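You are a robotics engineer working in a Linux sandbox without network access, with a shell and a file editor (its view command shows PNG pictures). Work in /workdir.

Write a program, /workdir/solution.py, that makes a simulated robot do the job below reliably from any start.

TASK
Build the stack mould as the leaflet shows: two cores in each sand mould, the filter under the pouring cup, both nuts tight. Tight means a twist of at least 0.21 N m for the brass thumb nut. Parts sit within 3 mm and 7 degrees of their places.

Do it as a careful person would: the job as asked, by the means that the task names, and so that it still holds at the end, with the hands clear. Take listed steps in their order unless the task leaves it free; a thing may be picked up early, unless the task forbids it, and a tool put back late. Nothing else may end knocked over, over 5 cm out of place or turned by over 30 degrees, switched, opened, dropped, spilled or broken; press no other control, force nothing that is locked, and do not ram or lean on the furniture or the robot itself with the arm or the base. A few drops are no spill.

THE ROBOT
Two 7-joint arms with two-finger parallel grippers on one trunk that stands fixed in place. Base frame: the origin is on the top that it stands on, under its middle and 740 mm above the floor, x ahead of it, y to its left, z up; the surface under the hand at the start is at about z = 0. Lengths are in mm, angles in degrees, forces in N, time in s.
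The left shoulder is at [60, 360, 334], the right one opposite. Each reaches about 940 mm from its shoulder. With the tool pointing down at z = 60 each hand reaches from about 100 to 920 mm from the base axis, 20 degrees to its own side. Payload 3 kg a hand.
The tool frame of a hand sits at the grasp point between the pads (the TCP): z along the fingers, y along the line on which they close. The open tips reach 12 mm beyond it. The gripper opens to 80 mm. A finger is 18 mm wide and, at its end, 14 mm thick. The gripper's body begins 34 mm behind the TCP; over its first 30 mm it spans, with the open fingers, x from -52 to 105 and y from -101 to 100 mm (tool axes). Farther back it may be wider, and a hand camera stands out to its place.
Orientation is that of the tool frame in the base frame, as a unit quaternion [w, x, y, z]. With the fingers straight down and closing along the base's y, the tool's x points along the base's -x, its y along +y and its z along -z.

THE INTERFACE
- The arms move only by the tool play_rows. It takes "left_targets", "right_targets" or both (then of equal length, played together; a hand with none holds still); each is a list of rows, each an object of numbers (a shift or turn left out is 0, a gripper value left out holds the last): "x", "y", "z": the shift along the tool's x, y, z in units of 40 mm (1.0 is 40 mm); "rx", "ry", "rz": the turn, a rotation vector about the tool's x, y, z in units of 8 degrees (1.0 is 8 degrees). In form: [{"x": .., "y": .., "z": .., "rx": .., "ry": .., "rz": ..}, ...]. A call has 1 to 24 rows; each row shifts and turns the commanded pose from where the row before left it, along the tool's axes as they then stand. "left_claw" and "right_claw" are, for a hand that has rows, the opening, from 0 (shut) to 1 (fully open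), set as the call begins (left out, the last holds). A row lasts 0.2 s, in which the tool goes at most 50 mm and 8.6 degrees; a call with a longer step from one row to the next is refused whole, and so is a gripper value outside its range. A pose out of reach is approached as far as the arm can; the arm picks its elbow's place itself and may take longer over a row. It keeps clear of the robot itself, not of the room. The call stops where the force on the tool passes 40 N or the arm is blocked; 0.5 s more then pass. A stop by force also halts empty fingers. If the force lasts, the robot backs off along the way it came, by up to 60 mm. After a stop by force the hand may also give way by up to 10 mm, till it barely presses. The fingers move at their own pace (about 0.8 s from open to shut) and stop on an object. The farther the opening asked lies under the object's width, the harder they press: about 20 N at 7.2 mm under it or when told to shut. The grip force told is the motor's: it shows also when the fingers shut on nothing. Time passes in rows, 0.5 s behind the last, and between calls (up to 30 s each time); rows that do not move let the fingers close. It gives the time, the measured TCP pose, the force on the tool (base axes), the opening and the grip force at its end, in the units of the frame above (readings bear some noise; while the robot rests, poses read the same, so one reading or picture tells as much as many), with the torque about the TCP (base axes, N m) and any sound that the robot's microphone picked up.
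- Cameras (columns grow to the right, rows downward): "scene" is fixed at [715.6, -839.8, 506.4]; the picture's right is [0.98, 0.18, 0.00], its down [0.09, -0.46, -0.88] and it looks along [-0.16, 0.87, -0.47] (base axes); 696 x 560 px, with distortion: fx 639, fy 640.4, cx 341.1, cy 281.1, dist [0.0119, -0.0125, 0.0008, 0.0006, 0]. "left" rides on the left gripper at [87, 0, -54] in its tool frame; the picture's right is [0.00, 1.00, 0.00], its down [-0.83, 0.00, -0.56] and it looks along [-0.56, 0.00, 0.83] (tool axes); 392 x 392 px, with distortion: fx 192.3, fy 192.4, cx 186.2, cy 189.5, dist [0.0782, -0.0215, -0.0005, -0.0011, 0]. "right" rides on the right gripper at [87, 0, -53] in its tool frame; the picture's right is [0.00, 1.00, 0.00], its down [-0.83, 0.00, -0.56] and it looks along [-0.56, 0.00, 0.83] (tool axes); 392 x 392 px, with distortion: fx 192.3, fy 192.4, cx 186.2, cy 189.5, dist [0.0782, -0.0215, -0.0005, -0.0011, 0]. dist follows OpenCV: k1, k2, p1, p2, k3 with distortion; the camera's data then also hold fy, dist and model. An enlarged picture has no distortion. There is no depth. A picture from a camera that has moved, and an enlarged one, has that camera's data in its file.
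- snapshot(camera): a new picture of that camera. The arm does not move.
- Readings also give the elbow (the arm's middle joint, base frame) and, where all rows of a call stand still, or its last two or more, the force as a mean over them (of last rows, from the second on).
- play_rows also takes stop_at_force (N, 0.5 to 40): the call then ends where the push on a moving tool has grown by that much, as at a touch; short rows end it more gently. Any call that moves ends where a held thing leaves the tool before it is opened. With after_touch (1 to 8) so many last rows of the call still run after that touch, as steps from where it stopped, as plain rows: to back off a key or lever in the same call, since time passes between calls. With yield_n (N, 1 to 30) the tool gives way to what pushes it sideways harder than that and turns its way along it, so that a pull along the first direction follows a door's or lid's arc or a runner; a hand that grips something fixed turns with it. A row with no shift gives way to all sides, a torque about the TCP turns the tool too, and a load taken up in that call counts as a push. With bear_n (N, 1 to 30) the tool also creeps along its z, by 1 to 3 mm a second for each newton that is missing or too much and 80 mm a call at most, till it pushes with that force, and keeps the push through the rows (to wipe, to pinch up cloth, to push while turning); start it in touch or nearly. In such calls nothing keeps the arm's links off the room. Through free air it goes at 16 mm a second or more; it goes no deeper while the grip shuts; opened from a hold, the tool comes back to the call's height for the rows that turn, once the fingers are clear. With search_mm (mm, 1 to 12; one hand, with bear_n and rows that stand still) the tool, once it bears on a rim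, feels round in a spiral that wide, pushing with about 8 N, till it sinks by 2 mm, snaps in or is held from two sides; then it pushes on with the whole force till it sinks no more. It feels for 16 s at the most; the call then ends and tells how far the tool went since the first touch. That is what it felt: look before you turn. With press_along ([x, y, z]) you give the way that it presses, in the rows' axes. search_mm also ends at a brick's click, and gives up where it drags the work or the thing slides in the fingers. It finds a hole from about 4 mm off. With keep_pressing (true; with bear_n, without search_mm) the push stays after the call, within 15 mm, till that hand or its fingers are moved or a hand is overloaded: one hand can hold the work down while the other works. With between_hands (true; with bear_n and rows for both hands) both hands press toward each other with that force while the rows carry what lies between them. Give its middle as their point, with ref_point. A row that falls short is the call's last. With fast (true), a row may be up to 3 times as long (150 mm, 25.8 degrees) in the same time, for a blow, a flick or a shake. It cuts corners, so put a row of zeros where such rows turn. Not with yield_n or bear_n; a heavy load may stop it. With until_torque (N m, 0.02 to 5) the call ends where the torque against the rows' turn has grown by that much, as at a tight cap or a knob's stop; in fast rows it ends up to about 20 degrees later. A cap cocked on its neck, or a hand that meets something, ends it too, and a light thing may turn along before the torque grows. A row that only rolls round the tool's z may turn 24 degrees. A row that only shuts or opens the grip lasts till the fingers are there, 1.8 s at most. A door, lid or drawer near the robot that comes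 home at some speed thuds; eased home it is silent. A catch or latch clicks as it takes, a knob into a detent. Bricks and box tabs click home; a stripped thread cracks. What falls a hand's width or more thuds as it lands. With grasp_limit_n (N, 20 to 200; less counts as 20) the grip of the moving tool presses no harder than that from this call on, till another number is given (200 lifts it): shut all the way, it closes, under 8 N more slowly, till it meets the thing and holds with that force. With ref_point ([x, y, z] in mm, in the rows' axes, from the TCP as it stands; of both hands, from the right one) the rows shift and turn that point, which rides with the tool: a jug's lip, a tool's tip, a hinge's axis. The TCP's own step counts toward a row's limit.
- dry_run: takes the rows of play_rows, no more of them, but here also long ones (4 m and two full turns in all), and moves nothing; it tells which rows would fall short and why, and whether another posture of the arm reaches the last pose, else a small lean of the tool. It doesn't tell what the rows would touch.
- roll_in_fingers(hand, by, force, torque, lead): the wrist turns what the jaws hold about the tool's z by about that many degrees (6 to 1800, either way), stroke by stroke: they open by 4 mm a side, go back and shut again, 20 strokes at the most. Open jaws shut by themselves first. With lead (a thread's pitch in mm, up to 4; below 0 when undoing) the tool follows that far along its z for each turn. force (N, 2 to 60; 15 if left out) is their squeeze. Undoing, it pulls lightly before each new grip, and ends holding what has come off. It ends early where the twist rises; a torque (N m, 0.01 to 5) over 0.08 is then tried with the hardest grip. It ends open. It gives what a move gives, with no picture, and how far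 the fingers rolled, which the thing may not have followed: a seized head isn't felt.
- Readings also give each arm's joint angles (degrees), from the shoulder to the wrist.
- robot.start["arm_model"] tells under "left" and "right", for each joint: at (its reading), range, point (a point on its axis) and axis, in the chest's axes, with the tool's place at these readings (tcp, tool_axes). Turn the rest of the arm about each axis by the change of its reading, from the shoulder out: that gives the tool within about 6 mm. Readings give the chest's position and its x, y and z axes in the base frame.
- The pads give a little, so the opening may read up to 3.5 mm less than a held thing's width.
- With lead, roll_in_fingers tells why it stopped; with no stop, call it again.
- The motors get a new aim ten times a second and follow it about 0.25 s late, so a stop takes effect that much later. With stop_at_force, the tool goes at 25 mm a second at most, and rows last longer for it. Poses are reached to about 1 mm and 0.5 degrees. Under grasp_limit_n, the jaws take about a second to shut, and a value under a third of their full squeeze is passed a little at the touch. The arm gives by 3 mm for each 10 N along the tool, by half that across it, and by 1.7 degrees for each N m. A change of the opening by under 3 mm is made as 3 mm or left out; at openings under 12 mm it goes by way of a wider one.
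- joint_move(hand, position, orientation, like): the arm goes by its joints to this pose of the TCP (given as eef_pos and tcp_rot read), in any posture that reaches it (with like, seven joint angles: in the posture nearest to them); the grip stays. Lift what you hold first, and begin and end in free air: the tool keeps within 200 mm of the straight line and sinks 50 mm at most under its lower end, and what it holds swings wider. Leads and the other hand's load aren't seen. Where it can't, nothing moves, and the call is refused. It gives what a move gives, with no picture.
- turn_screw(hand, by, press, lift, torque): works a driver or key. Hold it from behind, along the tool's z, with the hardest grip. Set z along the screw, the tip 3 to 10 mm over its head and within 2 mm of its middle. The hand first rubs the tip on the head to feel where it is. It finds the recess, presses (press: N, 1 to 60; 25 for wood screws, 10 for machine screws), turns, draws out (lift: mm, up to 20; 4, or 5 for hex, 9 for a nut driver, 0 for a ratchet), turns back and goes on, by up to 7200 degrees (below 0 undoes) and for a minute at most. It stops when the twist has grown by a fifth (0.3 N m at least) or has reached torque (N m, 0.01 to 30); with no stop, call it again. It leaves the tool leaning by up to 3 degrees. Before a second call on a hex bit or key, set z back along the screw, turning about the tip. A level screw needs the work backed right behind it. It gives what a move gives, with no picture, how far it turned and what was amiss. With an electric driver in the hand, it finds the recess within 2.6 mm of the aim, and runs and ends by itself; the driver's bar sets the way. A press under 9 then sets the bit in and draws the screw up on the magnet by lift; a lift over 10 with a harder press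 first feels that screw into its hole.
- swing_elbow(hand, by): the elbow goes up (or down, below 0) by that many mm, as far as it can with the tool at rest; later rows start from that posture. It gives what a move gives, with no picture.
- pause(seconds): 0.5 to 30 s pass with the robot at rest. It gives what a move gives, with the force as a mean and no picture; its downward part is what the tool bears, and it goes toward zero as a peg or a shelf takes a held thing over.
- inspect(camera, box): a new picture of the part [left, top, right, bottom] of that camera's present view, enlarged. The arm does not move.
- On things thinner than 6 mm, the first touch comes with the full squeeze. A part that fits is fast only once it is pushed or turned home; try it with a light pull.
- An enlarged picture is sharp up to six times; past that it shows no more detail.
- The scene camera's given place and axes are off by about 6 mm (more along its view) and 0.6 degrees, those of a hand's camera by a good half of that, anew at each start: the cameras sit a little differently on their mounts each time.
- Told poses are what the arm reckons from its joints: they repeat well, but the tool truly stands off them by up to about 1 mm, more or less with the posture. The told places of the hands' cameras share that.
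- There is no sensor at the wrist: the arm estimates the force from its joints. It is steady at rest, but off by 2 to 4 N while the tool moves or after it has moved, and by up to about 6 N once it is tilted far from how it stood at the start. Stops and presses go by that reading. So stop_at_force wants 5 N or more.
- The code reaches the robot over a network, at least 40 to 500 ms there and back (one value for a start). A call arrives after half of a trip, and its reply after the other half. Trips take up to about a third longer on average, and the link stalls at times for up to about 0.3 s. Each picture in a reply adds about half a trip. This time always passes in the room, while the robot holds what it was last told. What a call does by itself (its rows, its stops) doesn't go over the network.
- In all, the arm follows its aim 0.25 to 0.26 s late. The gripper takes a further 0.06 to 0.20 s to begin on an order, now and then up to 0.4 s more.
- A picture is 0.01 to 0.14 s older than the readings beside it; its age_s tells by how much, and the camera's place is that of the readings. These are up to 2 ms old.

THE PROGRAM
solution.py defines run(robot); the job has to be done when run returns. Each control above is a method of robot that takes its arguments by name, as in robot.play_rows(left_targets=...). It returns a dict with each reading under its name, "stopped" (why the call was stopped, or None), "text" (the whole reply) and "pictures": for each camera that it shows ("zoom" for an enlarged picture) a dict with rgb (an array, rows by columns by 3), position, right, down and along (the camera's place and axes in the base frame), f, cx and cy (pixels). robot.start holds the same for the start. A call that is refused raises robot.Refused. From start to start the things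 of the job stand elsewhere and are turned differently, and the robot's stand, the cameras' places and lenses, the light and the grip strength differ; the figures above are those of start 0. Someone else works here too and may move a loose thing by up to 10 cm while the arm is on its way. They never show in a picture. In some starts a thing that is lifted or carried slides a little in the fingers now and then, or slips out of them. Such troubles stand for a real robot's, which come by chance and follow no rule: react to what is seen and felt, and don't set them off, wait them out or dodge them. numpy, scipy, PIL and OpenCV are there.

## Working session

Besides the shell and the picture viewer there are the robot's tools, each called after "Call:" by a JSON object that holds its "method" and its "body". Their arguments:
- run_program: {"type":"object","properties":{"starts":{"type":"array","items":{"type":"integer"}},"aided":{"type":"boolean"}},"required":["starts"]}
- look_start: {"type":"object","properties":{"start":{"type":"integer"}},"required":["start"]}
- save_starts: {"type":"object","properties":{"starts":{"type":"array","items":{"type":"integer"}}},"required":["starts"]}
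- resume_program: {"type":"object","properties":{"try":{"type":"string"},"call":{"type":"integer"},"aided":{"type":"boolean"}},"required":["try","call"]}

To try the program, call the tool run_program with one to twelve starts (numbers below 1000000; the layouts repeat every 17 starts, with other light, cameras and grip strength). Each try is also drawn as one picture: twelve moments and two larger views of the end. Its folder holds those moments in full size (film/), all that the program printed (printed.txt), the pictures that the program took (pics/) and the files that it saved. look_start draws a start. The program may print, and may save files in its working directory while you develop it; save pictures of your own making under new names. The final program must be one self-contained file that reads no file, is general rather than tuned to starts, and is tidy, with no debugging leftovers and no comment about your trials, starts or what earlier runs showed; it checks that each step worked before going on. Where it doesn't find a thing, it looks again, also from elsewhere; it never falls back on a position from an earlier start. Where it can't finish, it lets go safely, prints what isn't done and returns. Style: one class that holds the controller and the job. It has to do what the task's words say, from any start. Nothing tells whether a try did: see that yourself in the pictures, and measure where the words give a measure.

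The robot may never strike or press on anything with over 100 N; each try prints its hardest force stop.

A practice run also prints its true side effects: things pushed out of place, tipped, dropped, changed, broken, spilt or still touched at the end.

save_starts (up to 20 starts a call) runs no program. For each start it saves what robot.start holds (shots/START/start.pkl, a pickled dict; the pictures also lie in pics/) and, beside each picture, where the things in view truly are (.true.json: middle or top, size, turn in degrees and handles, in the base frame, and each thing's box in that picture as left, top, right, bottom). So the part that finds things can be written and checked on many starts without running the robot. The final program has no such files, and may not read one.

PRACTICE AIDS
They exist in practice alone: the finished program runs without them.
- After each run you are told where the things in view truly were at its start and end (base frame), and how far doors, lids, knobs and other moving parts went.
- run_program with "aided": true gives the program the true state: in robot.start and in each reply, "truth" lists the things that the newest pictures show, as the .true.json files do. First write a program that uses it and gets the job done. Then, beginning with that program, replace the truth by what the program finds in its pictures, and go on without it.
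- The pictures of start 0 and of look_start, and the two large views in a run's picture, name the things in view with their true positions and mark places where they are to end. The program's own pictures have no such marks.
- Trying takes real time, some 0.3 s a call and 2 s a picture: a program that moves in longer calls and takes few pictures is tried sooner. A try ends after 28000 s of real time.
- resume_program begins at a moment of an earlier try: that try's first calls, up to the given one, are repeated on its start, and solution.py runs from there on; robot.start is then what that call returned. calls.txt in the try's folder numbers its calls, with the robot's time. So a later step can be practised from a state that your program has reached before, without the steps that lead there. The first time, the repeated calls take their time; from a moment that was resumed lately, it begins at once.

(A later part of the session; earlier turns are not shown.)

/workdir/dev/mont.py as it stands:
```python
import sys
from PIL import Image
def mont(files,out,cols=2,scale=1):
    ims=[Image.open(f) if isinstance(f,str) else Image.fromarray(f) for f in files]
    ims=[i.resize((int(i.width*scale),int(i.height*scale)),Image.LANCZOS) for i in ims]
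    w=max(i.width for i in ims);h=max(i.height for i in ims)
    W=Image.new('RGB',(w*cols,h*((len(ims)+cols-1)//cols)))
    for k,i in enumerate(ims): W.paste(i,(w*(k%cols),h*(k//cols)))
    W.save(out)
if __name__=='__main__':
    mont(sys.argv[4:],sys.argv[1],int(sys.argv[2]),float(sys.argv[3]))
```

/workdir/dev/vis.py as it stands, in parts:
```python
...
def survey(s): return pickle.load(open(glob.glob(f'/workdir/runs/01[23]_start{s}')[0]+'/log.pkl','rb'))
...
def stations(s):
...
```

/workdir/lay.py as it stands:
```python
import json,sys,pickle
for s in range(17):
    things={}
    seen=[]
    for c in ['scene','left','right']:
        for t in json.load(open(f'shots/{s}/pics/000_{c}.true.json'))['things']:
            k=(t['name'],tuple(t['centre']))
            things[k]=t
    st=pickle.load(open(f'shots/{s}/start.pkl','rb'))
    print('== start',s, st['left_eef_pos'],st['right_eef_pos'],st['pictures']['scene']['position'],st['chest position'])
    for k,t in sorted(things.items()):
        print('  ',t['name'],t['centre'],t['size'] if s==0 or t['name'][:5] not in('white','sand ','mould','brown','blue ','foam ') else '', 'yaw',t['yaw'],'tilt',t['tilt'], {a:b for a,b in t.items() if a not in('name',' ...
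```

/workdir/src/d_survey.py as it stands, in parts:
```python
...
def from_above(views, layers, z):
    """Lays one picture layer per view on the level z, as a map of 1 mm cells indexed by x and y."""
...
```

```bash
cd /workdir; cat src/d_survey.py; cat dev/vis.py; cat dev/t_survey.py; cat dev/par.sh
```

```text
# Colours as (log red/green, log blue/green), once the table has been brought to its own entry.
COLOURS = {'table': (-0.22, -0.03), 'board': (0.08, -0.07), 'grey': (-0.02, 0.03), 'white': (9, 9),
           'mould': (0.08, -0.31), 'cover': (0.35, -0.15), 'plate': (-0.17, 0.3), 'nut': (0.23, -0.78), 'cup': (0.6, -0.58)}
LABEL = {name: k + 1 for k, name in enumerate(COLOURS)}
LOOKS = {'base': ('grey',), 'mould': ('mould',), 'cover': ('cover',), 'plate': ('plate',), 'core': ('white', 'grey'),
         'filter': ('white', 'grey'), 'collar': ('white', 'grey'), 'nut': ('nut', 'mould'), 'cup': ('cup', 'cover', 'nut', 'mould')}
MAP_CORNER, MAP_SIZE = np.array([0, -700]), (1100, 1500)


def tint(image):
    """Two colour ratios and the brightness of each pixel, as logarithms."""
    r, g, b = cv2.split(np.log(cv2.GaussianBlur(image, (0, 0), 1) + 8))
    return np.dstack([r - g, b - g, g])


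def colour_cast(views):
    """How far a camera's colours are off, judged by the green table."""
    pixels = np.vstack([tint(v.image)[::4, ::4, :2].reshape(-1, 2) for v in views])
    return np.median(pixels[(pixels[:, 0] < -0.13) & (pixels[:, 0] + pixels[:, 1] < -0.14)], axis=0) - COLOURS['table']


def label(view, cast):
    """The nearest of COLOURS for each pixel; greys that outshine the ground count as white."""
    t = tint(view.image)
    labels = 1 + np.argmin([(t[..., 0] - cast[0] - a) ** 2 + (t[..., 1] - cast[1] - b) ** 2 for a, b in COLOURS.values()], axis=0)
    board, grey = labels == LABEL['board'], labels == LABEL['grey']
    ground = np.r_[t[labels == LABEL['table'], 2], t[board, 2] + 0.45, np.median(t[..., 2])]
    labels[(grey | board) & (t[..., 2] > np.median(ground) + 0.15)] = LABEL['white']
    return np.uint8(labels)


def silhouette(thing, view):
    """The pixels that a thing covers in a view."""
    mask = np.zeros(view.labels.shape, np.uint8)
    for corners in thing.solid.hulls:
        pixels, depth = project(view, carry(thing.pose, corners))
        if (depth > 5).sum() > 2:
            cv2.fillConvexPoly(mask, np.int32(16 * cv2.convexHull(np.float32(pixels[depth > 5]))), 1, shift=4)
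    return mask


def cut_out(view, thing, size=80):
    """A small square view round a thing, whose labels tell which pixels have that thing's colours."""
    pixel, depth = project(view, middle(thing))
    scale = size * depth / view.f / (2.6 * thing.solid.extent + 20)
    warp = np.c_[scale * np.eye(2), size / 2 - scale * pixel]
    labels = cv2.warpAffine(view.labels, warp, (size, size), flags=cv2.INTER_NEAREST)
    mask = ndimage.binary_fill_holes(np.isin(labels, [LABEL[name] for name in LOOKS[thing.kind]]))
    return Record(**{**vars(view), 'f': view.f * scale, 'centre': (view.centre - pixel) * scale + size / 2,
                     'labels': np.float32(np.where(labels > 0, mask, 0.5))})


def likeness(thing, cut, play=0):
    """How well a thing's colours fill its silhouette and end there, and the best shift of up to play pixels."""
    inside = silhouette(thing, cut)
    round_it = cv2.dilate(inside, disc(3)) - inside
    template = np.float32(inside / max(inside.sum(), 1) - round_it / max(round_it.sum(), 1))
    _, score, _, where = cv2.minMaxLoc(cv2.matchTemplate(np.pad(cut.labels, play), template, cv2.TM_CCORR))
    return score, np.array(where) - play


def showing(thing, views):
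    """Those of the views that have a thing in the picture."""
    def share(view):
        pixels, depth = project(view, carry(thing.pose, np.vstack(thing.solid.hulls)))
        return np.mean((np.abs(pixels - len(view.image) / 2) < len(view.image) / 2).all(axis=1) & (depth > 30))

    return [view for view in views if share(view) > (0.2 if thing.kind in LONG else 0.8)]


def axis_turns():
    """Turns that point the z axis all round, about 20 degrees apart; the first leaves it upright."""
    return [turn(np.radians(tip) * np.array([np.cos(a), np.sin(a), 0])) for tip in range(0, 181, 18)
            for a in np.linspace(0, 2 * np.pi, max(1, round(18 * np.sin(np.radians(tip)))), endpoint=False)]


def recognise(kind, place, views, others, upright_only=False):
    """The best pose for a round part near a place, as a thing with its score: first by colour, then by edges."""
    cuts = [cut_out(view, part(kind, frame(place) @ frame((0, 0, -HEIGHT[kind] / 2)))) for view in views]
    guesses = []
    for axes in axis_turns()[:1 if upright_only else None]:
        if kind in SYMMETRIC and axes[2, 2] < -0.01:
            break
        guess = part(kind, frame(place, axes) @ frame((0, 0, -HEIGHT[kind] / 2)))
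        resting = place[2] - underside(guess) + BOARD_TOP / 2
        matrix, vector, guess.score = np.diag([1e-4, 1e-4, 0.01]), np.array([1e-4, 1e-4, 0.01]) * [*place[:2], resting], 0
        for cut in cuts:
            score, shift = likeness(guess, cut, 12)
            camera = camera_of(cut)
            ray = unit(camera[:3, :3] @ [*(project(cut, place)[0] + shift - cut.centre), cut.f])
            across = max(score, 0) ** 2 * (np.eye(3) - np.outer(ray, ray))
            matrix, vector, guess.score = matrix + across, vector + across @ camera[:3, 3], guess.score + score
        guess.pose[:3, 3] += np.linalg.solve(matrix, vector) - place
        guesses.append(guess)
    guesses[1:] = sorted(guesses[1:], key=lambda g: -g.score)[:5]
    for k, guess in enumerate(guesses):
        support = fit(guess, views, (12, 12, 12, 3, 3, 3) if k else (0, 0, 0, 3, 3, 3), 2.5, others)
        guess.score = (np.mean(support) + np.mean([likeness(guess, cut)[0] for cut in cuts])) / 2 - 0.02 * bool(k)
    return max(guesses, key=lambda g: g.score)


def from_above(views, layers, z):
    """Lays one picture layer per view on the level z, as a map of 1 mm cells indexed by x and y."""
    out = np.zeros(MAP_SIZE, np.uint8)
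    for view, layer in zip(views, layers):
        cells = np.array([[0, 1, MAP_CORNER[0]], [1, 0, MAP_CORNER[1]], [0, 0, z], [0, 0, 1]])
        lens = np.array([[view.f, 0, view.centre[0]], [0, view.f, view.centre[1]], [0, 0, 1]])
        cv2.warpPerspective(layer, lens @ np.linalg.inv(camera_of(view))[:3] @ cells, MAP_SIZE[::-1], out,
                            cv2.INTER_NEAREST | cv2.WARP_INVERSE_MAP, cv2.BORDER_TRANSPARENT)
    return out


def disc(radius):
    return cv2.getStructuringElement(cv2.MORPH_ELLIPSE, (2 * radius + 1,) * 2)


def opened(mask, radius):
    return cv2.morphologyEx(np.uint8(mask), cv2.MORPH_OPEN, disc(radius)) > 0


def rectangles(mask, length, width):
    """Poses on the level 0 at which a rectangle of this size fills a map's mask and little lies round it."""
    coarse = cv2.resize(np.float32(mask), None, fx=0.25, fy=0.25, interpolation=cv2.INTER_AREA)
    x, y = 4 * np.mgrid[-36:37, -36:37]
    yaws, scores = np.arange(0, 180, 5), []
    for a in np.radians(yaws):
        beyond = np.maximum(np.abs(x * np.cos(a) + y * np.sin(a)) - length / 2, np.abs(y * np.cos(a) - x * np.sin(a)) - width / 2)
        inside, round_it = beyond < -1, (beyond > 3) & (beyond < 18)
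        scores.append(cv2.filter2D(coarse, -1, np.float32(inside / inside.sum() - round_it / round_it.sum())))
    best = np.max(scores, axis=0)
    peaks = np.argwhere((best == ndimage.maximum_filter(best, 9)) & (best > 0.4))
    return [frame((*(MAP_CORNER + 4 * p + 1.5), 0)) @ spin(yaws[np.argmax([s[tuple(p)] for s in scores])]) for p in peaks]


def spots(mask, ground, smallest, largest):
    """Middles of the patches of a map's mask that have about the right area and lie on the ground."""
    count, patches, stats, middles = cv2.connectedComponentsWithStats(np.uint8(mask))
    for k in range(1, count):
        left, top, w, h, area = stats[k]
        if smallest < area < largest and max(w, h) < 2.2 * np.sqrt(largest):
            window = np.s_[max(top - 12, 0):top + h + 12, max(left - 12, 0):left + w + 12]
            if ground[window][patches[window] != k].mean() > 0.35:
                yield MAP_CORNER + middles[k][::-1]


def table_outline(maps):
    """Mask of the table top: the hull of what is green on the maps, less what the grey floor parts from it."""
    green = opened(np.any([m == LABEL['table'] for m in maps], axis=0), 5)
    patches = ndimage.label(cv2.dilate(np.uint8(green), np.ones((61, 61))))[0]
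    green &= patches == np.bincount(patches[green]).argmax()
    return cv2.fillConvexPoly(np.zeros(MAP_SIZE, np.uint8), cv2.convexHull(cv2.findNonZero(np.uint8(green))), 1) > 0


def sightings(views, table):
    """All that looks like a part in the views from one place, as (the kinds that it may be, rough pose)."""
    eye = camera_of(views[0])[:3, 3]
    seen = from_above(views, [v.labels for v in views], 20)
    has = {name: seen == k for name, k in LABEL.items()}
    ground, neutral = has['table'] | has['board'], (has['grey'] | has['white']) & table

    def at(z, place):
        return eye + (np.r_[place[:2], 20] - eye) * (eye[2] - z) / (eye[2] - 20)

    for kind, mask, size, foot, top in (('base', neutral, (220, 110), 0, 15), ('mould', has['mould'], (180, 56), 10, 30),
                                        ('cover', has['cover'], (180, 56), 10, 28), ('plate', has['plate'], (180, 56), 20, 26)):
        for pose in rectangles(mask, *size):
            yield (kind,), frame((*at(top, pose[:, 3])[:2], foot), pose[:3, :3])
    white = cv2.morphologyEx(np.uint8(has['white'] & table), cv2.MORPH_CLOSE, disc(4))
    greys = ('core', 'collar', 'filter')
    for kinds, mask, smallest, largest in ((('cup',), opened(has['cup'], 1), 700, 5000), (('nut',), opened(has['nut'], 2), 200, 1200),
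                                           (greys, opened(white, 4), 110, 1200), (greys, opened(neutral, 5), 150, 1400)):
        for place in spots(mask, ground, smallest, largest):
            yield kinds, frame(at(7 + 0.55 * HEIGHT[kinds[0]], place))


def find_parts(stations, table, known=()):
    """The parts, besides the known ones, that the views from several stations bear out."""
    views = [view for station in stations for view in station]
    guesses = [guess for station in stations for guess in sightings(station, table)]
    found, tried = list(known), []

    def free(point):
        return all(distance(t.solid, carry(np.linalg.inv(t.pose), [point]))[0] > 5 for t in found)

    long_parts = [part(kinds[0], pose) for kinds, pose in guesses if kinds[0] in LONG]
    for thing in long_parts:
        seen, tip = showing(thing, views), 0 if thing.kind == 'base' else 6
        fit(thing, seen, (0, 0, 5, 8, 8, 0), 9)
        support = fit(thing, seen, (tip, tip, 3, 4, 4, 0.7 * tip), 4)
        thing.score = sum(sorted(support)[-2:]) / 2
    for thing in sorted(long_parts, key=lambda t: -t.score):
        if thing.score > 0.45 and all(free(carry(thing.pose, (x, 0, 4))) for x in (-60, 0, 60)):
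            found.append(thing)
    for kinds, pose in guesses:
        place = pose[:3, 3]
        if kinds[0] in LONG or not free(place) or any(np.linalg.norm(place - p) < 3 for p in tried):
            continue
        tried.append(place)
        seen = showing(part(kinds[0], pose), views)
        seen = sorted(seen, key=lambda v: np.linalg.norm(camera_of(v)[:2, 3] - place[:2]))[:3]
        for upright_only, enough in ((True, 0.68), (False, 0.45)) if seen else ():
            thing = max((recognise(kind, place, seen, found[:0], upright_only) for kind in kinds), key=lambda t: t.score)
            if thing.score > enough:
                if free(middle(thing)) and -6 < underside(thing) < 45:
                    found.append(thing)
                break
    return found[len(known):]

import sys,glob,pickle,json,time
sys.path.insert(0,'/workdir/dev')
from mont import mont
for f in sorted(glob.glob('/workdir/src/[a-z]_*.py')): exec(compile(open(f).read(),f,'exec'))
def q2R(q): return Rotation.from_quat([q[1],q[2],q[3],q[0]]).as_matrix()
def mkview(e,h=None,corr=None):
    p=e['pic'];l=e['last']
    if h is None: h=min(('left','right'),key=lambda h:np.linalg.norm(np.array(l[h+'_eef_pos'])-p['position']))
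    tool=frame(l[h+'_eef_pos'],q2R(l[h+'_tcp_rot']))
    told=frame(p['position'],np.c_[p['right'],p['down'],p['along']])
    return Record(hand=h,rgb=p['rgb'],image=cv2.GaussianBlur(np.float32(p['rgb']),(0,0),0.9),tool=tool,mount=np.linalg.inv(tool)@told,correction=np.eye(4) if corr is None else corr[h],f=p['f'],centre=np.array([p['cx'],p['cy']]),
        gripper=Record(solid=hand_shape(l[h+'_grip_width']),pose=tool),screens=[],tag=e['tag'])
def thing(kind,pose): return part(kind,pose)
def draw(view,things,scale=2,others=()):
    im=cv2.resize(view.rgb,None,fx=scale,fy=scale,interpolation=cv2.INTER_CUBIC)
    for t in things:
        e=find_edges(t,view,others,1.)
        if e is None: continue
        s=(e.strength*np.exp(-0.5*(e.where/np.maximum(0.2*e.scale,0.7)[:,None])**2)).sum(1)
        for u,k in zip(e.pixels,s): cv2.circle(im,tuple(np.int32(((u+0.5)*scale-0.5)*16)),16,(0,255,0) if k>0.4 else (255,0,0),-1,cv2.LINE_AA,4)
    return im
def desc(t):
    return f"{t.kind} {middle(t).round(2)} yaw {heading(t.pose[:3,0]):.2f} lean {lean(t.pose):.2f}"
def survey(s): return pickle.load(open(glob.glob(f'/workdir/runs/01[23]_start{s}')[0]+'/log.pkl','rb'))
KIND={'mould stack base':'base','sand mould':'mould','white core':'core','brown cover mould':'cover','foam filter':'filter','blue clamp plate':'plate','spacer collar':'collar'}
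def truth(s):
    T={}
    for c in ['scene','left','right']:
        for t in json.load(open(f'/workdir/shots/{s%17}/pics/000_{c}.true.json'))['things']: T[tuple(t['centre'])]=t
    return list(T.values())
PAL=np.array([(0,0,0),(40,130,100),(120,85,60),(110,110,130),(255,255,255),(230,210,120),(150,40,50),(60,90,230),(200,160,0),(255,100,0)],np.uint8)
def stations(s):
    L=survey(s)
    S=[[mkview(e,st[:-1]) for e in L if e['tag'].startswith(st+'_')] for st in ('right0','right1','left0','left1')]
    T=[t for t in truth(s) if KIND.get(t['name']) in ('mould','cover','plate') and t['tilt']==0]
    for A in (S[:2],S[2:]):
        c=colour_cast(A[0]+A[1]); corr=np.eye(4)
        for v in A[0]+A[1]: v.labels=label(v,c); v.labels*=1-silhouette(v.gripper,v); v.correction=corr
        for t in sorted(T,key=lambda t:np.linalg.norm(camera_of(A[0][0])[:2,3]+[100,0]-t['centre'][:2]))[:1]:
            m=part(KIND[t['name']],frame(np.array(t['centre'])-[0,0,t['size'][2]/2])@spin(t['yaw']))
            fit(m,showing(m,A[0]+A[1]),(0,0,0.3,0.3,0.3,0),9,calibrate=True)
    return S
exec(open('/workdir/dev/vis.py').read())
import collections
for s in map(int,sys.argv[1:]):
    S=stations(s); t1=time.time()
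    M=[from_above(V,[v.labels for v in V],0) for V in S]; table=table_outline(M)
    F=find_parts(S,table)
    c=collections.Counter(t.kind for t in F); want=dict(base=1,mould=4,cover=1,plate=1,core=8,filter=1,collar=2,nut=2,cup=1)
    print('==',s-17,round(time.time()-t1,1),'BAD' ,{k:c[k]-n for k,n in want.items() if c[k]!=n}, 'min',{k:round(float(min(t.score for t in F if t.kind==k)),2) for k in c})
    for t in F:
        if lean(t.pose)>3 or c[t.kind]!=want[t.kind] or middle(t)[0]>850: print('    ',t.kind,middle(t).round(0),round(lean(t.pose)),round(t.score,2))
    for t in truth(s):
        k=KIND.get(t['name']); d=min([(np.linalg.norm(middle(f)-t['centre']),abs(min(lean(f.pose),180-lean(f.pose))-t['tilt'])) for f in F if f.kind==k]+[(999,0)])
        if d[0]>4 or d[1]>12: print('   MISS',k,t['centre'],t['tilt'],np.round(d))
export OMP_NUM_THREADS=1
(python $1 17 18 19 20 21 22 23 24 25 > /tmp/a.txt 2>&1 & python $1 26 27 28 29 30 31 32 33 > /tmp/b.txt 2>&1; wait); cat /tmp/a.txt /tmp/b.txt
```

```bash
cd /workdir; cat dev/base.py; cat dev/e8.py; cat dev/mont.py; python lay.py > /tmp/lay.txt 2>/dev/null; head -60 /tmp/lay.txt
```

```text
import numpy as np, time, pickle
from scipy.spatial.transform import Rotation as Rot
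DOWN=np.diag([-1.,1.,-1.])
def Rz(a): return Rot.from_euler('z',a,degrees=True).as_matrix()
def Ry(a): return Rot.from_euler('y',a,degrees=True).as_matrix()
def Rx(a): return Rot.from_euler('x',a,degrees=True).as_matrix()
def q2R(q): return Rot.from_quat([q[1],q[2],q[3],q[0]]).as_matrix()
def R2q(R):
    q=Rot.from_matrix(R).as_quat(); return [float(q[3]),float(q[0]),float(q[1]),float(q[2])]
class B:
    def __init__(s,robot):
        s.r=robot; s.last=robot.start; s.log=[]; s.cmd={h:s.pose(h) for h in('left','right')}; s.quiet=False
    def pose(s,h): return np.array(s.last[h+'_eef_pos'],float), q2R(s.last[h+'_tcp_rot'])
    def rows(s,p0,R0,p1,R1,step=45,turn=8):
        rv=Rot.from_matrix(R0.T@R1).as_rotvec()
        n=max(1,int(np.ceil(max(np.linalg.norm(p1-p0)/step,np.degrees(np.linalg.norm(rv))/turn))))
        out=[];R=R0
        for i in range(n):
            d=R.T@(p1-p0)/n/40; w=np.degrees(rv)/n/8
            out.append(dict(zip(['x','y','z','rx','ry','rz'],map(float,np.r_[d,w]))))
            R=R@Rot.from_rotvec(rv/n).as_matrix()
        return out
    def go(s,h,p,R=None,claw=None,step=45,turn=8,hold=0,**kw):
        p0,R0=s.cmd[h]
        if R is None: R=R0
        p=np.array(p,float)
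        rows=s.rows(p0,R0,p,R,step,turn)+[{'x':0}]*hold
        while rows:
            a={h+'_targets':rows[:24]}; rows=rows[24:]
            if claw is not None: a[h+'_claw']=claw
            t=time.time()
            s.last=s.r.play_rows(**a,**kw)
            p1,R1=s.pose(h)
            if not s.quiet or s.last['stopped']: print(h[0],p.round(1),'err',(p1-p).round(1),'rot',np.degrees(Rot.from_matrix(R.T@R1).as_rotvec()).round(2),'F',s.last[h+'_contact_force'],'M',s.last[h+'_moment'],'w',s.last[h+'_grip_width'],s.last[h+'_gripper_force'],'STOP' if s.last['stopped'] else '','t',s.last['t'])
            if s.last['stopped']: break
        s.cmd[h]=s.pose(h) if s.last['stopped'] else (p,R)
        return s.last
    def zoom(s,cam,box,tag=None):
        t=time.time()
        W,H=(696,560) if cam=='scene' else (392,392)
        box=np.clip(box,0,[W,H,W,H])
        r=s.r.inspect(camera=cam,box=[float(b) for b in box]); p=r['pictures']['zoom']
        s.keep(p,tag); return p
    def snap(s,cam,tag=None):
        t=time.time()
        r=s.r.snapshot(camera=cam); p=r['pictures'][cam]
        s.keep(p,tag); return p
    def keep(s,p,tag):
        s.log.append(dict(tag=tag,pic=p,last={k:v for k,v in s.last.items() if k not in('pictures',)}))
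    def save(s): pickle.dump(s.log,open('log.pkl','wb'))
def proj(c,P):
    P=np.asarray(P,float)-c['position']
    x=P@c['right'];y=P@c['down'];z=P@c['along']
    return np.stack([c['f']*x/z+c['cx'],c.get('fy',c['f'])*y/z+c['cy']],-1)
CAMP=np.array([87.,0,-54]); 
def campose(C,yaw=0,pitch=0):
    # camera at C, looking down, pitched forward by pitch
    R=Rz(yaw)@Ry(34-pitch)@DOWN
    return np.array(C,float)-R@CAMP,R
def zoomat(b,h,P,half,tag):
    p,R=b.pose(h); c0=b.r.start['pictures'][h]
    p0=np.array(b.r.start[h+'_eef_pos']);R0=q2R(b.r.start[h+'_tcp_rot'])
    T=R@R0.T
    c=dict(c0,position=p+T@(c0['position']-p0),right=T@c0['right'],down=T@c0['down'],along=T@c0['along'])
    u=proj(c,P); d=(np.array(P)-c['position'])@c['along']; s=max(20,half*c['f']/d)
    u=np.clip(u,s,391-s)
    return b.zoom(h,[u[0]-s,u[1]-s,u[0]+s,u[1]+s],tag)

def truth(b,name,near,cam='scene'):
    T=[t for t in b.r.snapshot(camera=cam)['truth'] if t['name']==name]
    t=min(T,key=lambda t:np.linalg.norm(np.array(t['centre'])-near)); print('TRUE',name,t['centre'],t['yaw'],t['tilt'],t['foot_top_z']); return t
def show(b,h,tag=''):
    l=b.last; print(tag,l[h+'_eef_pos'],l[h+'_tcp_rot'],'F',l[h+'_contact_force'],'M',l[h+'_moment'],l[h+'_grip_width'],l[h+'_gripper_force'],l['t'])
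def tr(b,name,near,cam):
    r=b.r.snapshot(camera=cam); b.keep(r['pictures'][cam],'snap'); b.log[-1]['truth']=r['truth']
    T=[t for t in r['truth'] if name in t['name']]
    if not T: print('no',name,[t['name'] for t in r['truth']]); return None
    t=min(T,key=lambda t:np.linalg.norm(np.array(t['centre'])-near)); print('TRUE',t['name'],t['centre'],t['size'],t['yaw'],t['tilt'],t['foot_top_z']); return t
def run(robot):
    b=B(robot)
    C=np.array([453,66,0.]); Y=Rz(-12); b.quiet=True
    def mould(h,y,level):
        R=Ry(12)@DOWN
        off=np.array([-37,21.8,5.8])
        P=np.array([465,y,38])+off
        b.go(h,P+[0,0,200],R,claw=26/80)
        b.go(h,P+[0,0,15],R,hold=1)
        b.go(h,P,R,step=5)
        b.go(h,P,R,claw=0,hold=4)
        b.go(h,P+[0,0,200],R,step=25)
        T=C+Y@(off+[0.8,0,0])
        b.go(h,T+[0,0,240],Y@R,step=25,hold=2)
        b.zoom(h,[40,60,330,350],'above')
        b.quiet=False
        b.go(h,T+[0,0,205],Y@R,step=4,stop_at_force=6)
        b.go(h,T+[0,0,level+25],Y@R,step=10,stop_at_force=10)
        b.quiet=True
        p=b.cmd[h][0]
        b.go(h,p,claw=22/80,hold=3)
        b.go(h,[p[0],p[1],260])
        tr(b,'sand mould',C+[0,0,level+14],h)
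    b.go('left',[480,400,335])
    mould('right',-102,17)
    mould('right',-190,45)
    mould('right',-278,73)
    b.go('right',[450,-300,300])
    h='left'
    mould(h,282,101)
    def slab(name,P,top,level):
        R=DOWN; off=np.array([-5,0,0.])
        P=np.array(P)+off
        b.go(h,[P[0],P[1],260],R,claw=1)
        b.go(h,P+[0,0,60],R,hold=1); b.zoom(h,[40,60,330,350],name+'_pre')
        b.go(h,P,R,step=10)
        b.go(h,P,R,claw=0,hold=4); show(b,h,name)
        b.go(h,[P[0],P[1],240],R,step=25)
        T=C+Y@off
        b.go(h,T+[0,0,205+top],Y@R,step=25,hold=2)
        b.zoom(h,[40,60,330,350],name+'_above'); tr(b,name,C+[0,0,210],h)
        b.quiet=False
        b.go(h,T+[0,0,185+top],Y@R,step=4,stop_at_force=6)
        b.go(h,T+[0,0,level+top-3],Y@R,step=10,stop_at_force=10)
        b.quiet=True
        p=b.cmd[h][0]
        b.go(h,p,claw=1,hold=3)
        b.go(h,[p[0],p[1],260])
        tr(b,name,C+[0,0,level+14],h)
    slab('cover',[465,370,30],20,129)
    def rnd(name,near,up,T,low,op,yaw=0,force=6):
        R=DOWN
        b.go(h,[near[0],near[1],260],R,claw=op/80)
        b.go(h,np.array(near)+[0,0,80],R,hold=1); t=tr(b,name,near,h); zoomat(b,h,t['centre'],40,name+'_pre')
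        P=np.array([t['centre'][0],t['centre'][1],t['foot_top_z'][0]+up])
        b.go(h,P+[0,0,30],R,hold=1); b.go(h,P,R,step=10)
        b.go(h,P,R,claw=0,hold=4); show(b,h,name)
        b.go(h,[P[0],P[1],240],R,step=25)
        b.go(h,T+[0,0,240],Rz(yaw)@R,step=25)
        b.go(h,T+[0,0,low+up+25],step=25,hold=2); tr(b,name,b.cmd[h][0],h); b.zoom(h,[110,190,270,350],name+'_above')
        b.quiet=False
        b.go(h,T+[0,0,low+up-8],step=3,stop_at_force=force)
        b.quiet=True
        tr(b,name,b.cmd[h][0],h)
    def rel(op):
        p=b.cmd[h][0]
        b.go(h,p,claw=op/80,hold=3); b.go(h,[p[0],p[1],260])
    rnd('filter',[595,270,19],22,C,145,45,-12); rel(40); tr(b,'filter',C,h)
    slab('plate',[465,458,32.5],12.5,153)
    rnd('collar',[592,415,16],15,C+Y@[75,0,0],161,40,-12); rel(35); tr(b,'collar',C+Y@[75,0,160],h)
    rnd('collar',[585,491,16],15,C+Y@[-75,0,0],161,40,-12); rel(35); tr(b,'collar',C+Y@[-75,0,160],h)
    rnd('nut',[650,414,17],16,C+Y@[75,0,0],192,45,-12)
    b.save()
import sys
from PIL import Image
def mont(files,out,cols=2,scale=1):
    ims=[Image.open(f) if isinstance(f,str) else Image.fromarray(f) for f in files]
    ims=[i.resize((int(i.width*scale),int(i.height*scale)),Image.LANCZOS) for i in ims]
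    w=max(i.width for i in ims);h=max(i.height for i in ims)
    W=Image.new('RGB',(w*cols,h*((len(ims)+cols-1)//cols)))
    for k,i in enumerate(ims): W.paste(i,(w*(k%cols),h*(k//cols)))
    W.save(out)
if __name__=='__main__':
    mont(sys.argv[4:],sys.argv[1],int(sys.argv[2]),float(sys.argv[3]))
== start 0 [616.7, 241.1, 329.6] [620.4, -245.4, 289.5] [ 715.6 -839.8  506.4] [0.1, 0.1, 334.0]
   blue clamp plate [465.0, 408.0, 24.0] [180.0, 56.0, 8.0] yaw 180.0 tilt 0 
   brown cover mould [465.0, 320.0, 22.0] [180.0, 56.0, 24.0] yaw 180.0 tilt 0 
   foam filter [602.0, 178.0, 16.0] [30.0, 30.0, 18.0] yaw 100.0 tilt 39 
   mould stack base [474.0, 46.0, 97.0] [220.0, 110.0, 194.0] yaw -101.0 tilt 0 
   sand mould [465.0, -328.0, 24.0] [180.0, 56.0, 28.0] yaw -180.0 tilt 0 
   sand mould [465.0, -240.0, 24.0] [180.0, 56.0, 28.0] yaw -180.0 tilt 0 
   sand mould [465.0, -152.0, 24.0] [180.0, 56.0, 28.0] yaw -180.0 tilt 0 
   sand mould [465.0, 232.0, 24.0] [180.0, 56.0, 28.0] yaw 180.0 tilt 0 
   white core [402.0, -389.0, 12.0] [16.0, 16.0, 24.0] yaw 56.0 tilt 0 
   white core [541.0, -387.0, 12.0] [16.0, 16.0, 24.0] yaw -53.0 tilt 0 
   white core [595.0, -210.0, 22.0] [16.0, 16.0, 24.0] yaw 90.0 tilt 0 
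   white core [612.0, -288.0, 22.0] [16.0, 16.0, 24.0] yaw -148.0 tilt 0 
   white core [617.0, -146.0, 22.0] [16.0, 16.0, 24.0] yaw 127.0 tilt 0 
   white core [638.0, -383.0, 12.0] [16.0, 16.0, 24.0] yaw -55.0 tilt 0 
   white core [677.0, -260.0, 22.0] [16.0, 16.0, 24.0] yaw -73.0 tilt 0 
   white core [703.0, -166.0, 8.0] [16.0, 16.0, 24.0] yaw 92.0 tilt 90 
== start 1 [558.7, 253.4, 336.3] [637.6, -240.9, 258.1] [ 557.  -523.7 1401.9] [-0.1, 0.2, 333.9]
   blue clamp plate [723.0, 348.0, 24.0]  yaw 135.0 tilt 0 
   brown cover mould [661.0, 286.0, 22.0]  yaw 135.0 tilt 0 
   foam filter [585.0, 53.0, 9.0]  yaw 63.0 tilt 0 
   mould stack base [414.0, 74.0, 97.0]  yaw 126.0 tilt 0 
   sand mould [265.0, -110.0, 24.0]  yaw 135.0 tilt 0 
   sand mould [309.0, -14.0, 24.0]  yaw -50.0 tilt 0 
   sand mould [599.0, 224.0, 24.0]  yaw 135.0 tilt 0 
   spacer collar [783.0, 228.0, 16.0] [22.0, 22.0, 12.0] yaw 45.0 tilt 0 
   white core [210.0, -278.0, 8.0]  yaw 134.0 tilt 90 
   white core [267.0, -318.0, 12.0]  yaw -63.0 tilt 0 
   white core [284.0, -219.0, 22.0]  yaw 110.0 tilt 0 
   white core [322.0, -272.0, 22.0]  yaw -170.0 tilt 0 
   white core [392.0, -299.0, 12.0]  yaw 110.0 tilt 0 
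   white core [428.0, -163.0, 22.0]  yaw -92.0 tilt 0 
   white core [449.0, -221.0, 22.0]  yaw -26.0 tilt 0 
   white core [497.0, -210.0, 8.0]  yaw -134.0 tilt 90 
== start 2 [483.4, 348.2, 311.8] [528.2, -185.2, 285.4] [1102.2 -743.5  371.3] [0.1, -0.0, 333.9]
   blue clamp plate [465.0, 458.0, 24.0]  yaw -180.0 tilt 0 
   brown cover mould [465.0, 370.0, 22.0]  yaw -180.0 tilt 0 
   foam filter [605.0, 149.0, 9.0]  yaw -164.0 tilt 0 
   mould stack base [447.0, 91.0, 97.0]  yaw 108.0 tilt 0 
   sand mould [429.0, -333.0, 23.0]  yaw 49.0 tilt 6 
   sand mould [465.0, -190.0, 24.0]  yaw -180.0 tilt 0 
   sand mould [465.0, -102.0, 24.0]  yaw -180.0 tilt 0 
   sand mould [465.0, 282.0, 24.0]  yaw -180.0 tilt 0 
   white core [577.0, -347.0, 12.0]  yaw -15.0 tilt 0 
   white core [580.0, -117.0, 22.0]  yaw -12.0 tilt 0 
   white core [593.0, -305.0, 22.0]  yaw 163.0 tilt 0 
   white core [610.0, -203.0, 22.0]  yaw 147.0 tilt 0 
   white core [647.0, -220.0, 22.0]  yaw 90.0 tilt 0 
   white core [692.0, -58.0, 8.0]  yaw -93.0 tilt 90 
   white core [698.0, -243.0, 8.0]  yaw 89.0 tilt 90 
   white core [701.0, -114.0, 8.0]  yaw -88.0 tilt 90 
== start 3 [621.0, 305.6, 316.4] [499.2, -204.0, 287.5] [1079.6 -632.   661.3] [0.0, 0.1, 333.9]
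   blue clamp plate [446.0, 396.0, 24.0]  yaw -177.0 tilt 0 
   brown cover mould [450.0, 309.0, 22.0]  yaw -177.0 tilt 0 
   foam filter [585.0, 215.0, 19.0]  yaw 93.0 tilt 0 
   mould stack base [451.0, 49.0, 97.0]  yaw 162.0 tilt 0 
   sand mould [422.0, -151.0, 24.0]  yaw -166.0 tilt 0 
   sand mould [440.0, -352.0, 24.0]  yaw 166.0 tilt 0 
   sand mould [455.0, 221.0, 24.0]  yaw -177.0 tilt 0 
   sand mould [465.0, -240.0, 24.0]  yaw -180.0 tilt 0 
```

View /workdir/start0/pics/000_scene.png

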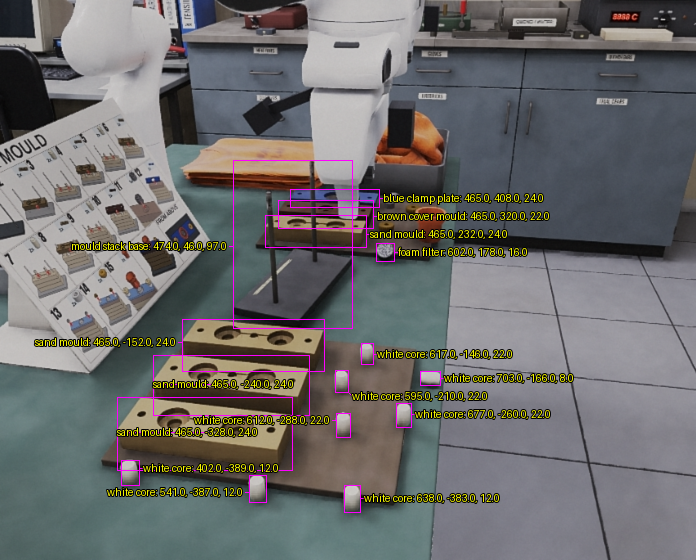

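```bash
cd /workdir; cat > dev/t_maps.py <<'EOF'
exec(open('/workdir/dev/vis.py').read())
def rgbmap(views,z=10):
    out=np.zeros(MAP_SIZE+(3,),np.uint8)
    for c in range(3): out[...,c]=from_above(views,[np.ascontiguousarray(v.rgb[...,c]) for v in views],z)
    return out
ims=[]
for s in map(int,sys.argv[2:]):
    S=stations(s+17)
    R=rgbmap(S[1]+S[0]); L=rgbmap(S[3]+S[2])
    im=np.where((np.arange(MAP_SIZE[1])<720)[None,:,None],R,L)
    im=np.ascontiguousarray(im[::-1,::-1][100:1000,50:1350])
    cv2.putText(im,str(s),(20,60),0,2,(255,255,0),4)
    ims.append(im)
mont(ims,sys.argv[1],2,0.72)
EOF
python dev/t_maps.py /tmp/m.png 0 1 4 13
```

```text
(no output)
```

View /tmp/m.png

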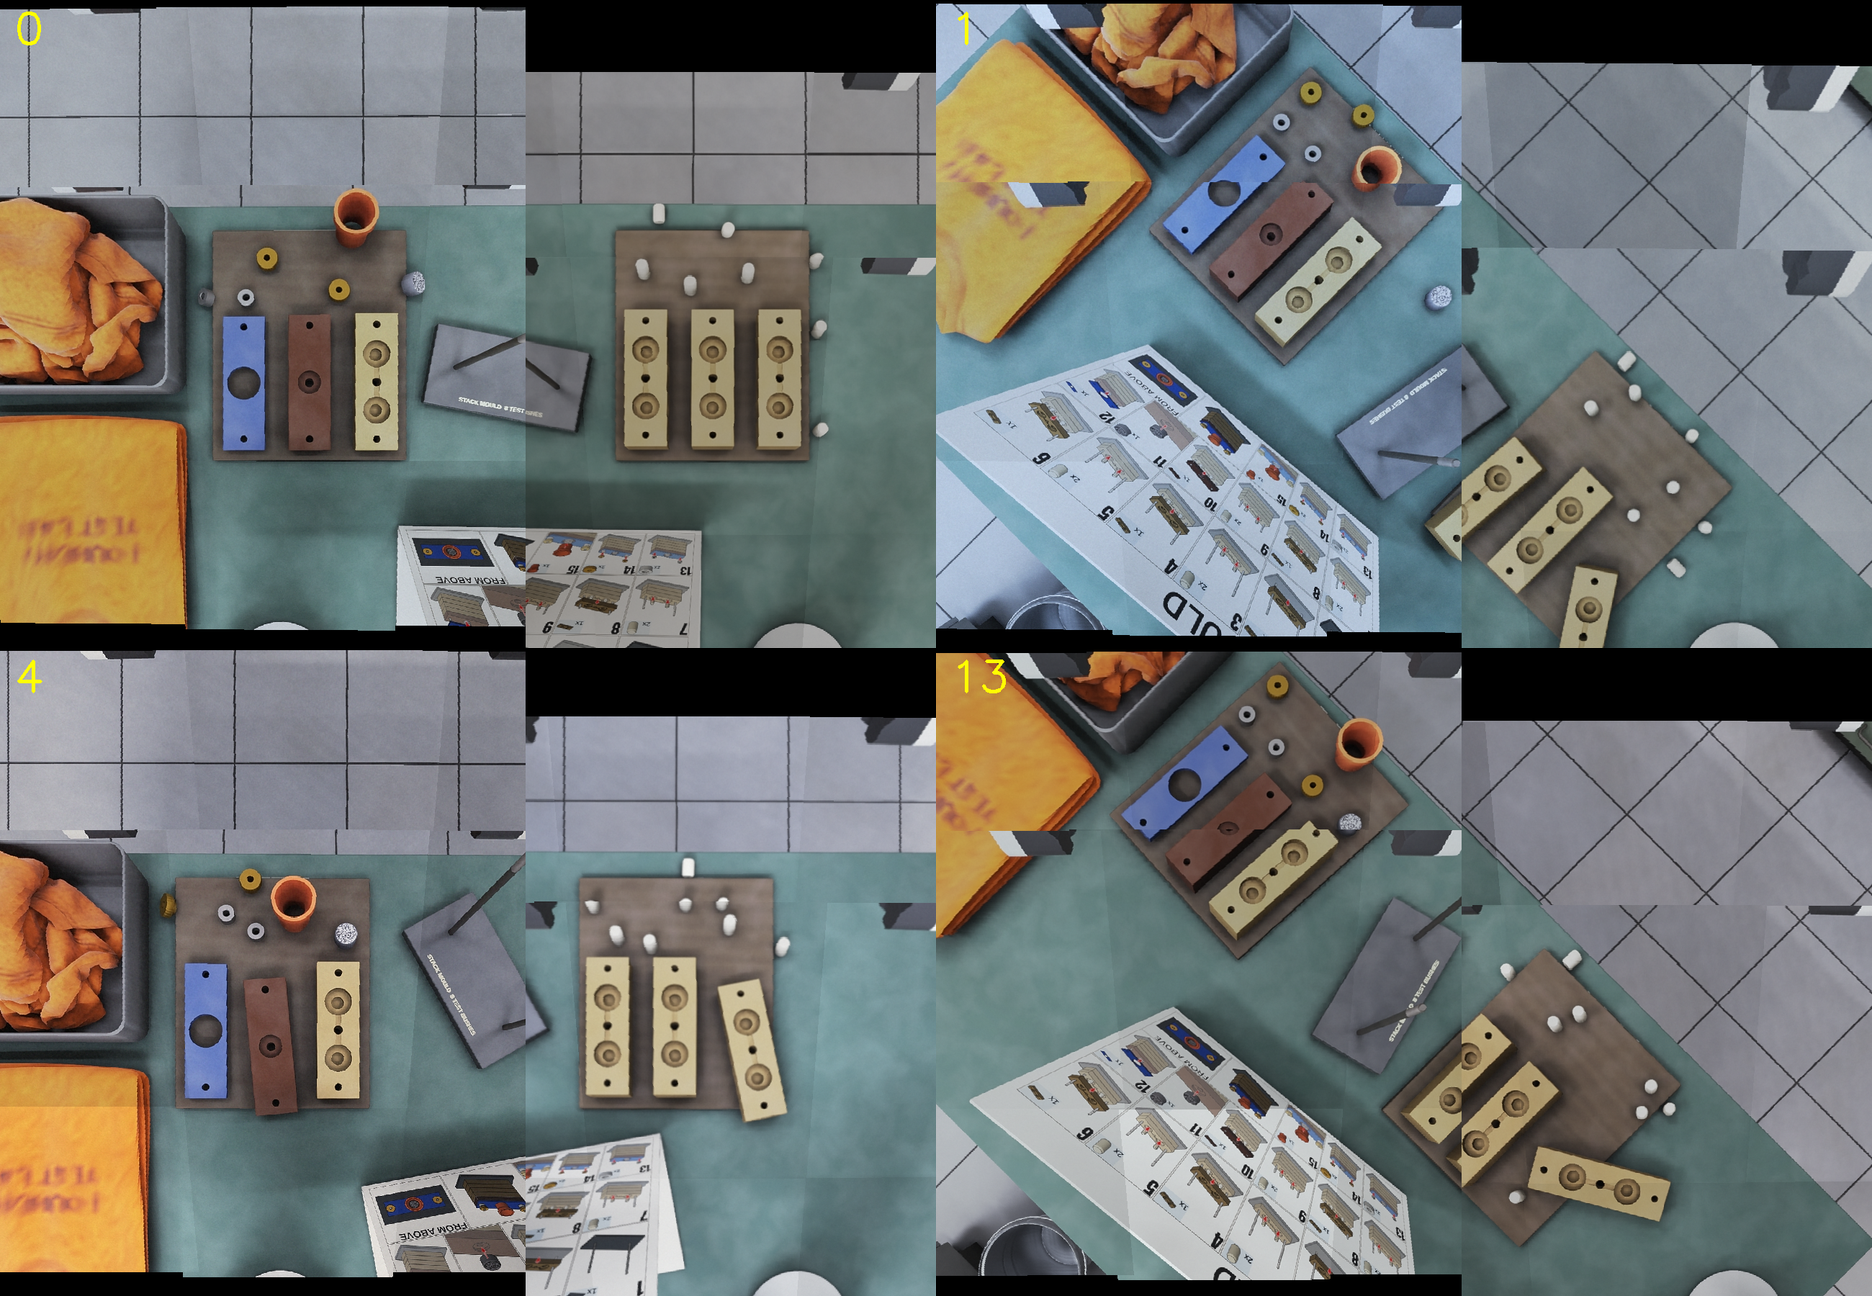

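```bash
cd /workdir; grep -l "right0\|_{" dev/e*.py; sed -n 1,40p dev/e7.py; cat dev/e9.py | head -50; python - <<'EOF'
exec(open('/workdir/dev/vis.py').read())
L=survey(18)
for e in L: print(e['tag'],e['pic']['position'],round(e['pic']['f']),round(e['pic']['cx']),round(e['pic']['cy']))
EOF
```

```text
dev/e7.py
def both(b,T):
    rows={h:b.rows(*b.cmd[h],*T[h]) for h in T}
    n=max(len(r) for r in rows.values())
    b.last=b.r.play_rows(**{h+'_targets':r+[{'x':0}]*(n+1-len(r)) for h,r in rows.items()})
    b.cmd.update(T)
    print([np.round(b.pose(h)[0]-T[h][0]).tolist() for h in T],b.last['stopped'])
def run(robot):
    b=B(robot); tr={}
    for k,(xr,yr,xl,yl) in enumerate([(300,-230,400,330),(600,-200,700,300)]):
        both(b,{'right':campose([xr,yr,520],pitch=15),'left':campose([xl,yl,520],pitch=15)})
        for h in ('right','left'):
            b.snap(h,f'{h}{k}')
            for j in range(2):
                for i in range(3):
                    b.zoom(h,[i*128,j*120,i*128+136,j*120+136],f'{h}{k}_{j}{i}')
    b.log.append(dict(tag='truth',truth=robot.start.get('truth'),start={k:v for k,v in robot.start.items()}))
    b.save()
def run(robot):
    b=B(robot); b.quiet=True
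    def look(h,P,yaw,tilt,d,half,tag,off=0):
        R=Rz(yaw)@Ry(tilt)@DOWN
        al=R@np.array([-np.sin(np.radians(34+off)),0,np.cos(np.radians(34+off))])
        b.go(h,np.array(P)-d*al-R@CAMP,R,claw=1,hold=1)
        zoomat(b,h,P,half,tag)
    T=robot.start['truth']; 
    base=[t for t in T if 'base' in t['name']][0]; C=np.array(base['centre']); u=Rz(base['yaw'])[:,0]
    def basev(h,yaws):
        for yaw,tilt in yaws:
            look(h,C+[0,0,0],yaw,tilt,330,150,'base')
            for s in (-1,1): zoomat(b,h,C+75*s*u+[0,0,80],25,'tip')
    M=[465,-240,38]
    ms=[t for t in T if t['name']=='sand mould' and t['centre'][1]<0]
    M=np.array(ms[1]['centre'])+[0,0,14]; print(M)
    for yaw,tilt,d in ((-70,10,210),(0,45,200),(0,0,210),(80,34,200),(140,10,210)): look('right',M,yaw,tilt,d,100,'mould',-8)
    b.go('right',[M[0],M[1],330])
    basev('right',((140,25),(70,10),(0,34)))
    b.go('right',[450,-300,300],DOWN)
    basev('left',((0,34),(-70,10),(-140,25)))
    ms=[t for t in T if t['name']=='sand mould' and t['centre'][1]>0]
    M=np.array([465,282,38]); print(M)
    b.go('left',[M[0],M[1]+50,330])
    for yaw,tilt,d in ((-140,10,210),(-80,34,200),(0,0,210),(0,45,200),(70,10,210)): look('left',M,yaw,tilt,d,100,'mouldL',-8)
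    print(robot.dry_run(left_targets=[{'x':-12,'rz':20}]))
    print(robot.dry_run(left_targets=[{'x':1}]))
    items={'cover':((465,370,30),60),'plate':((465,458,28),100),'cup':((625,340,35),50),'filter':((597,268,19),25),'collar':((603,390,16),20),'nut':((672,398,17),22),'nut2':((640,510,14),30)}
    for yaw,tilt,P in ((60,0,(590,380,20)),(0,5,(610,380,20)),(0,40,(610,400,20)),(-70,0,(590,330,20))):
        look('left',P,yaw,tilt,220,120,'wide')
        for k,(p,half) in items.items(): zoomat(b,'left',p,half,k)
    b.save()
right0 [ 300.8 -229.7  519.9] 192 186 190
right0_00 [ 300.8 -229.6  519.9] 585 536 546
right0_01 [ 300.8 -229.6  519.9] 563 168 536
right0_02 [ 300.8 -229.6  520. ] 586 -202 546
right0_10 [ 300.8 -229.6  520. ] 563 527 200
right0_11 [ 300.8 -229.6  520. ] 559 168 200
right0_12 [ 300.9 -229.6  520. ] 564 -184 200
left0 [399.6 330.7 520.4] 192 186 190
left0_00 [399.6 330.7 520.4] 585 536 546
left0_01 [399.6 330.7 520.4] 563 168 536
left0_02 [399.6 330.7 520.4] 586 -202 546
left0_10 [399.6 330.7 520.4] 563 527 200
left0_11 [399.5 330.7 520.4] 559 168 200
left0_12 [399.5 330.7 520.4] 564 -184 200
right1 [ 558.1 -203.8  520.5] 192 186 190
right1_00 [ 558.  -203.8  520.6] 585 536 546
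right1_01 [ 558.  -203.8  520.6] 563 168 536
right1_02 [ 558.1 -203.9  520.5] 586 -202 546
right1_10 [ 558.1 -203.9  520.5] 563 527 200
right1_11 [ 558.1 -203.9  520.4] 559 168 200
right1_12 [ 558.1 -203.9  520.4] 564 -184 200
left1 [647.3 306.1 520. ] 192 186 190
left1_00 [647.3 306.1 520. ] 585 536 546
left1_01 [647.3 306.1 520. ] 563 168 536
left1_02 [647.3 306.1 520. ] 586 -202 546
left1_10 [647.3 306.1 520. ] 563 527 200
left1_11 [647.3 306.1 520. ] 559 168 200
left1_12 [647.3 306.1 520. ] 564 -184 200Traceback (most recent call last):
  File "<stdin>", line 3, in <module>
KeyError: 'pic'
```

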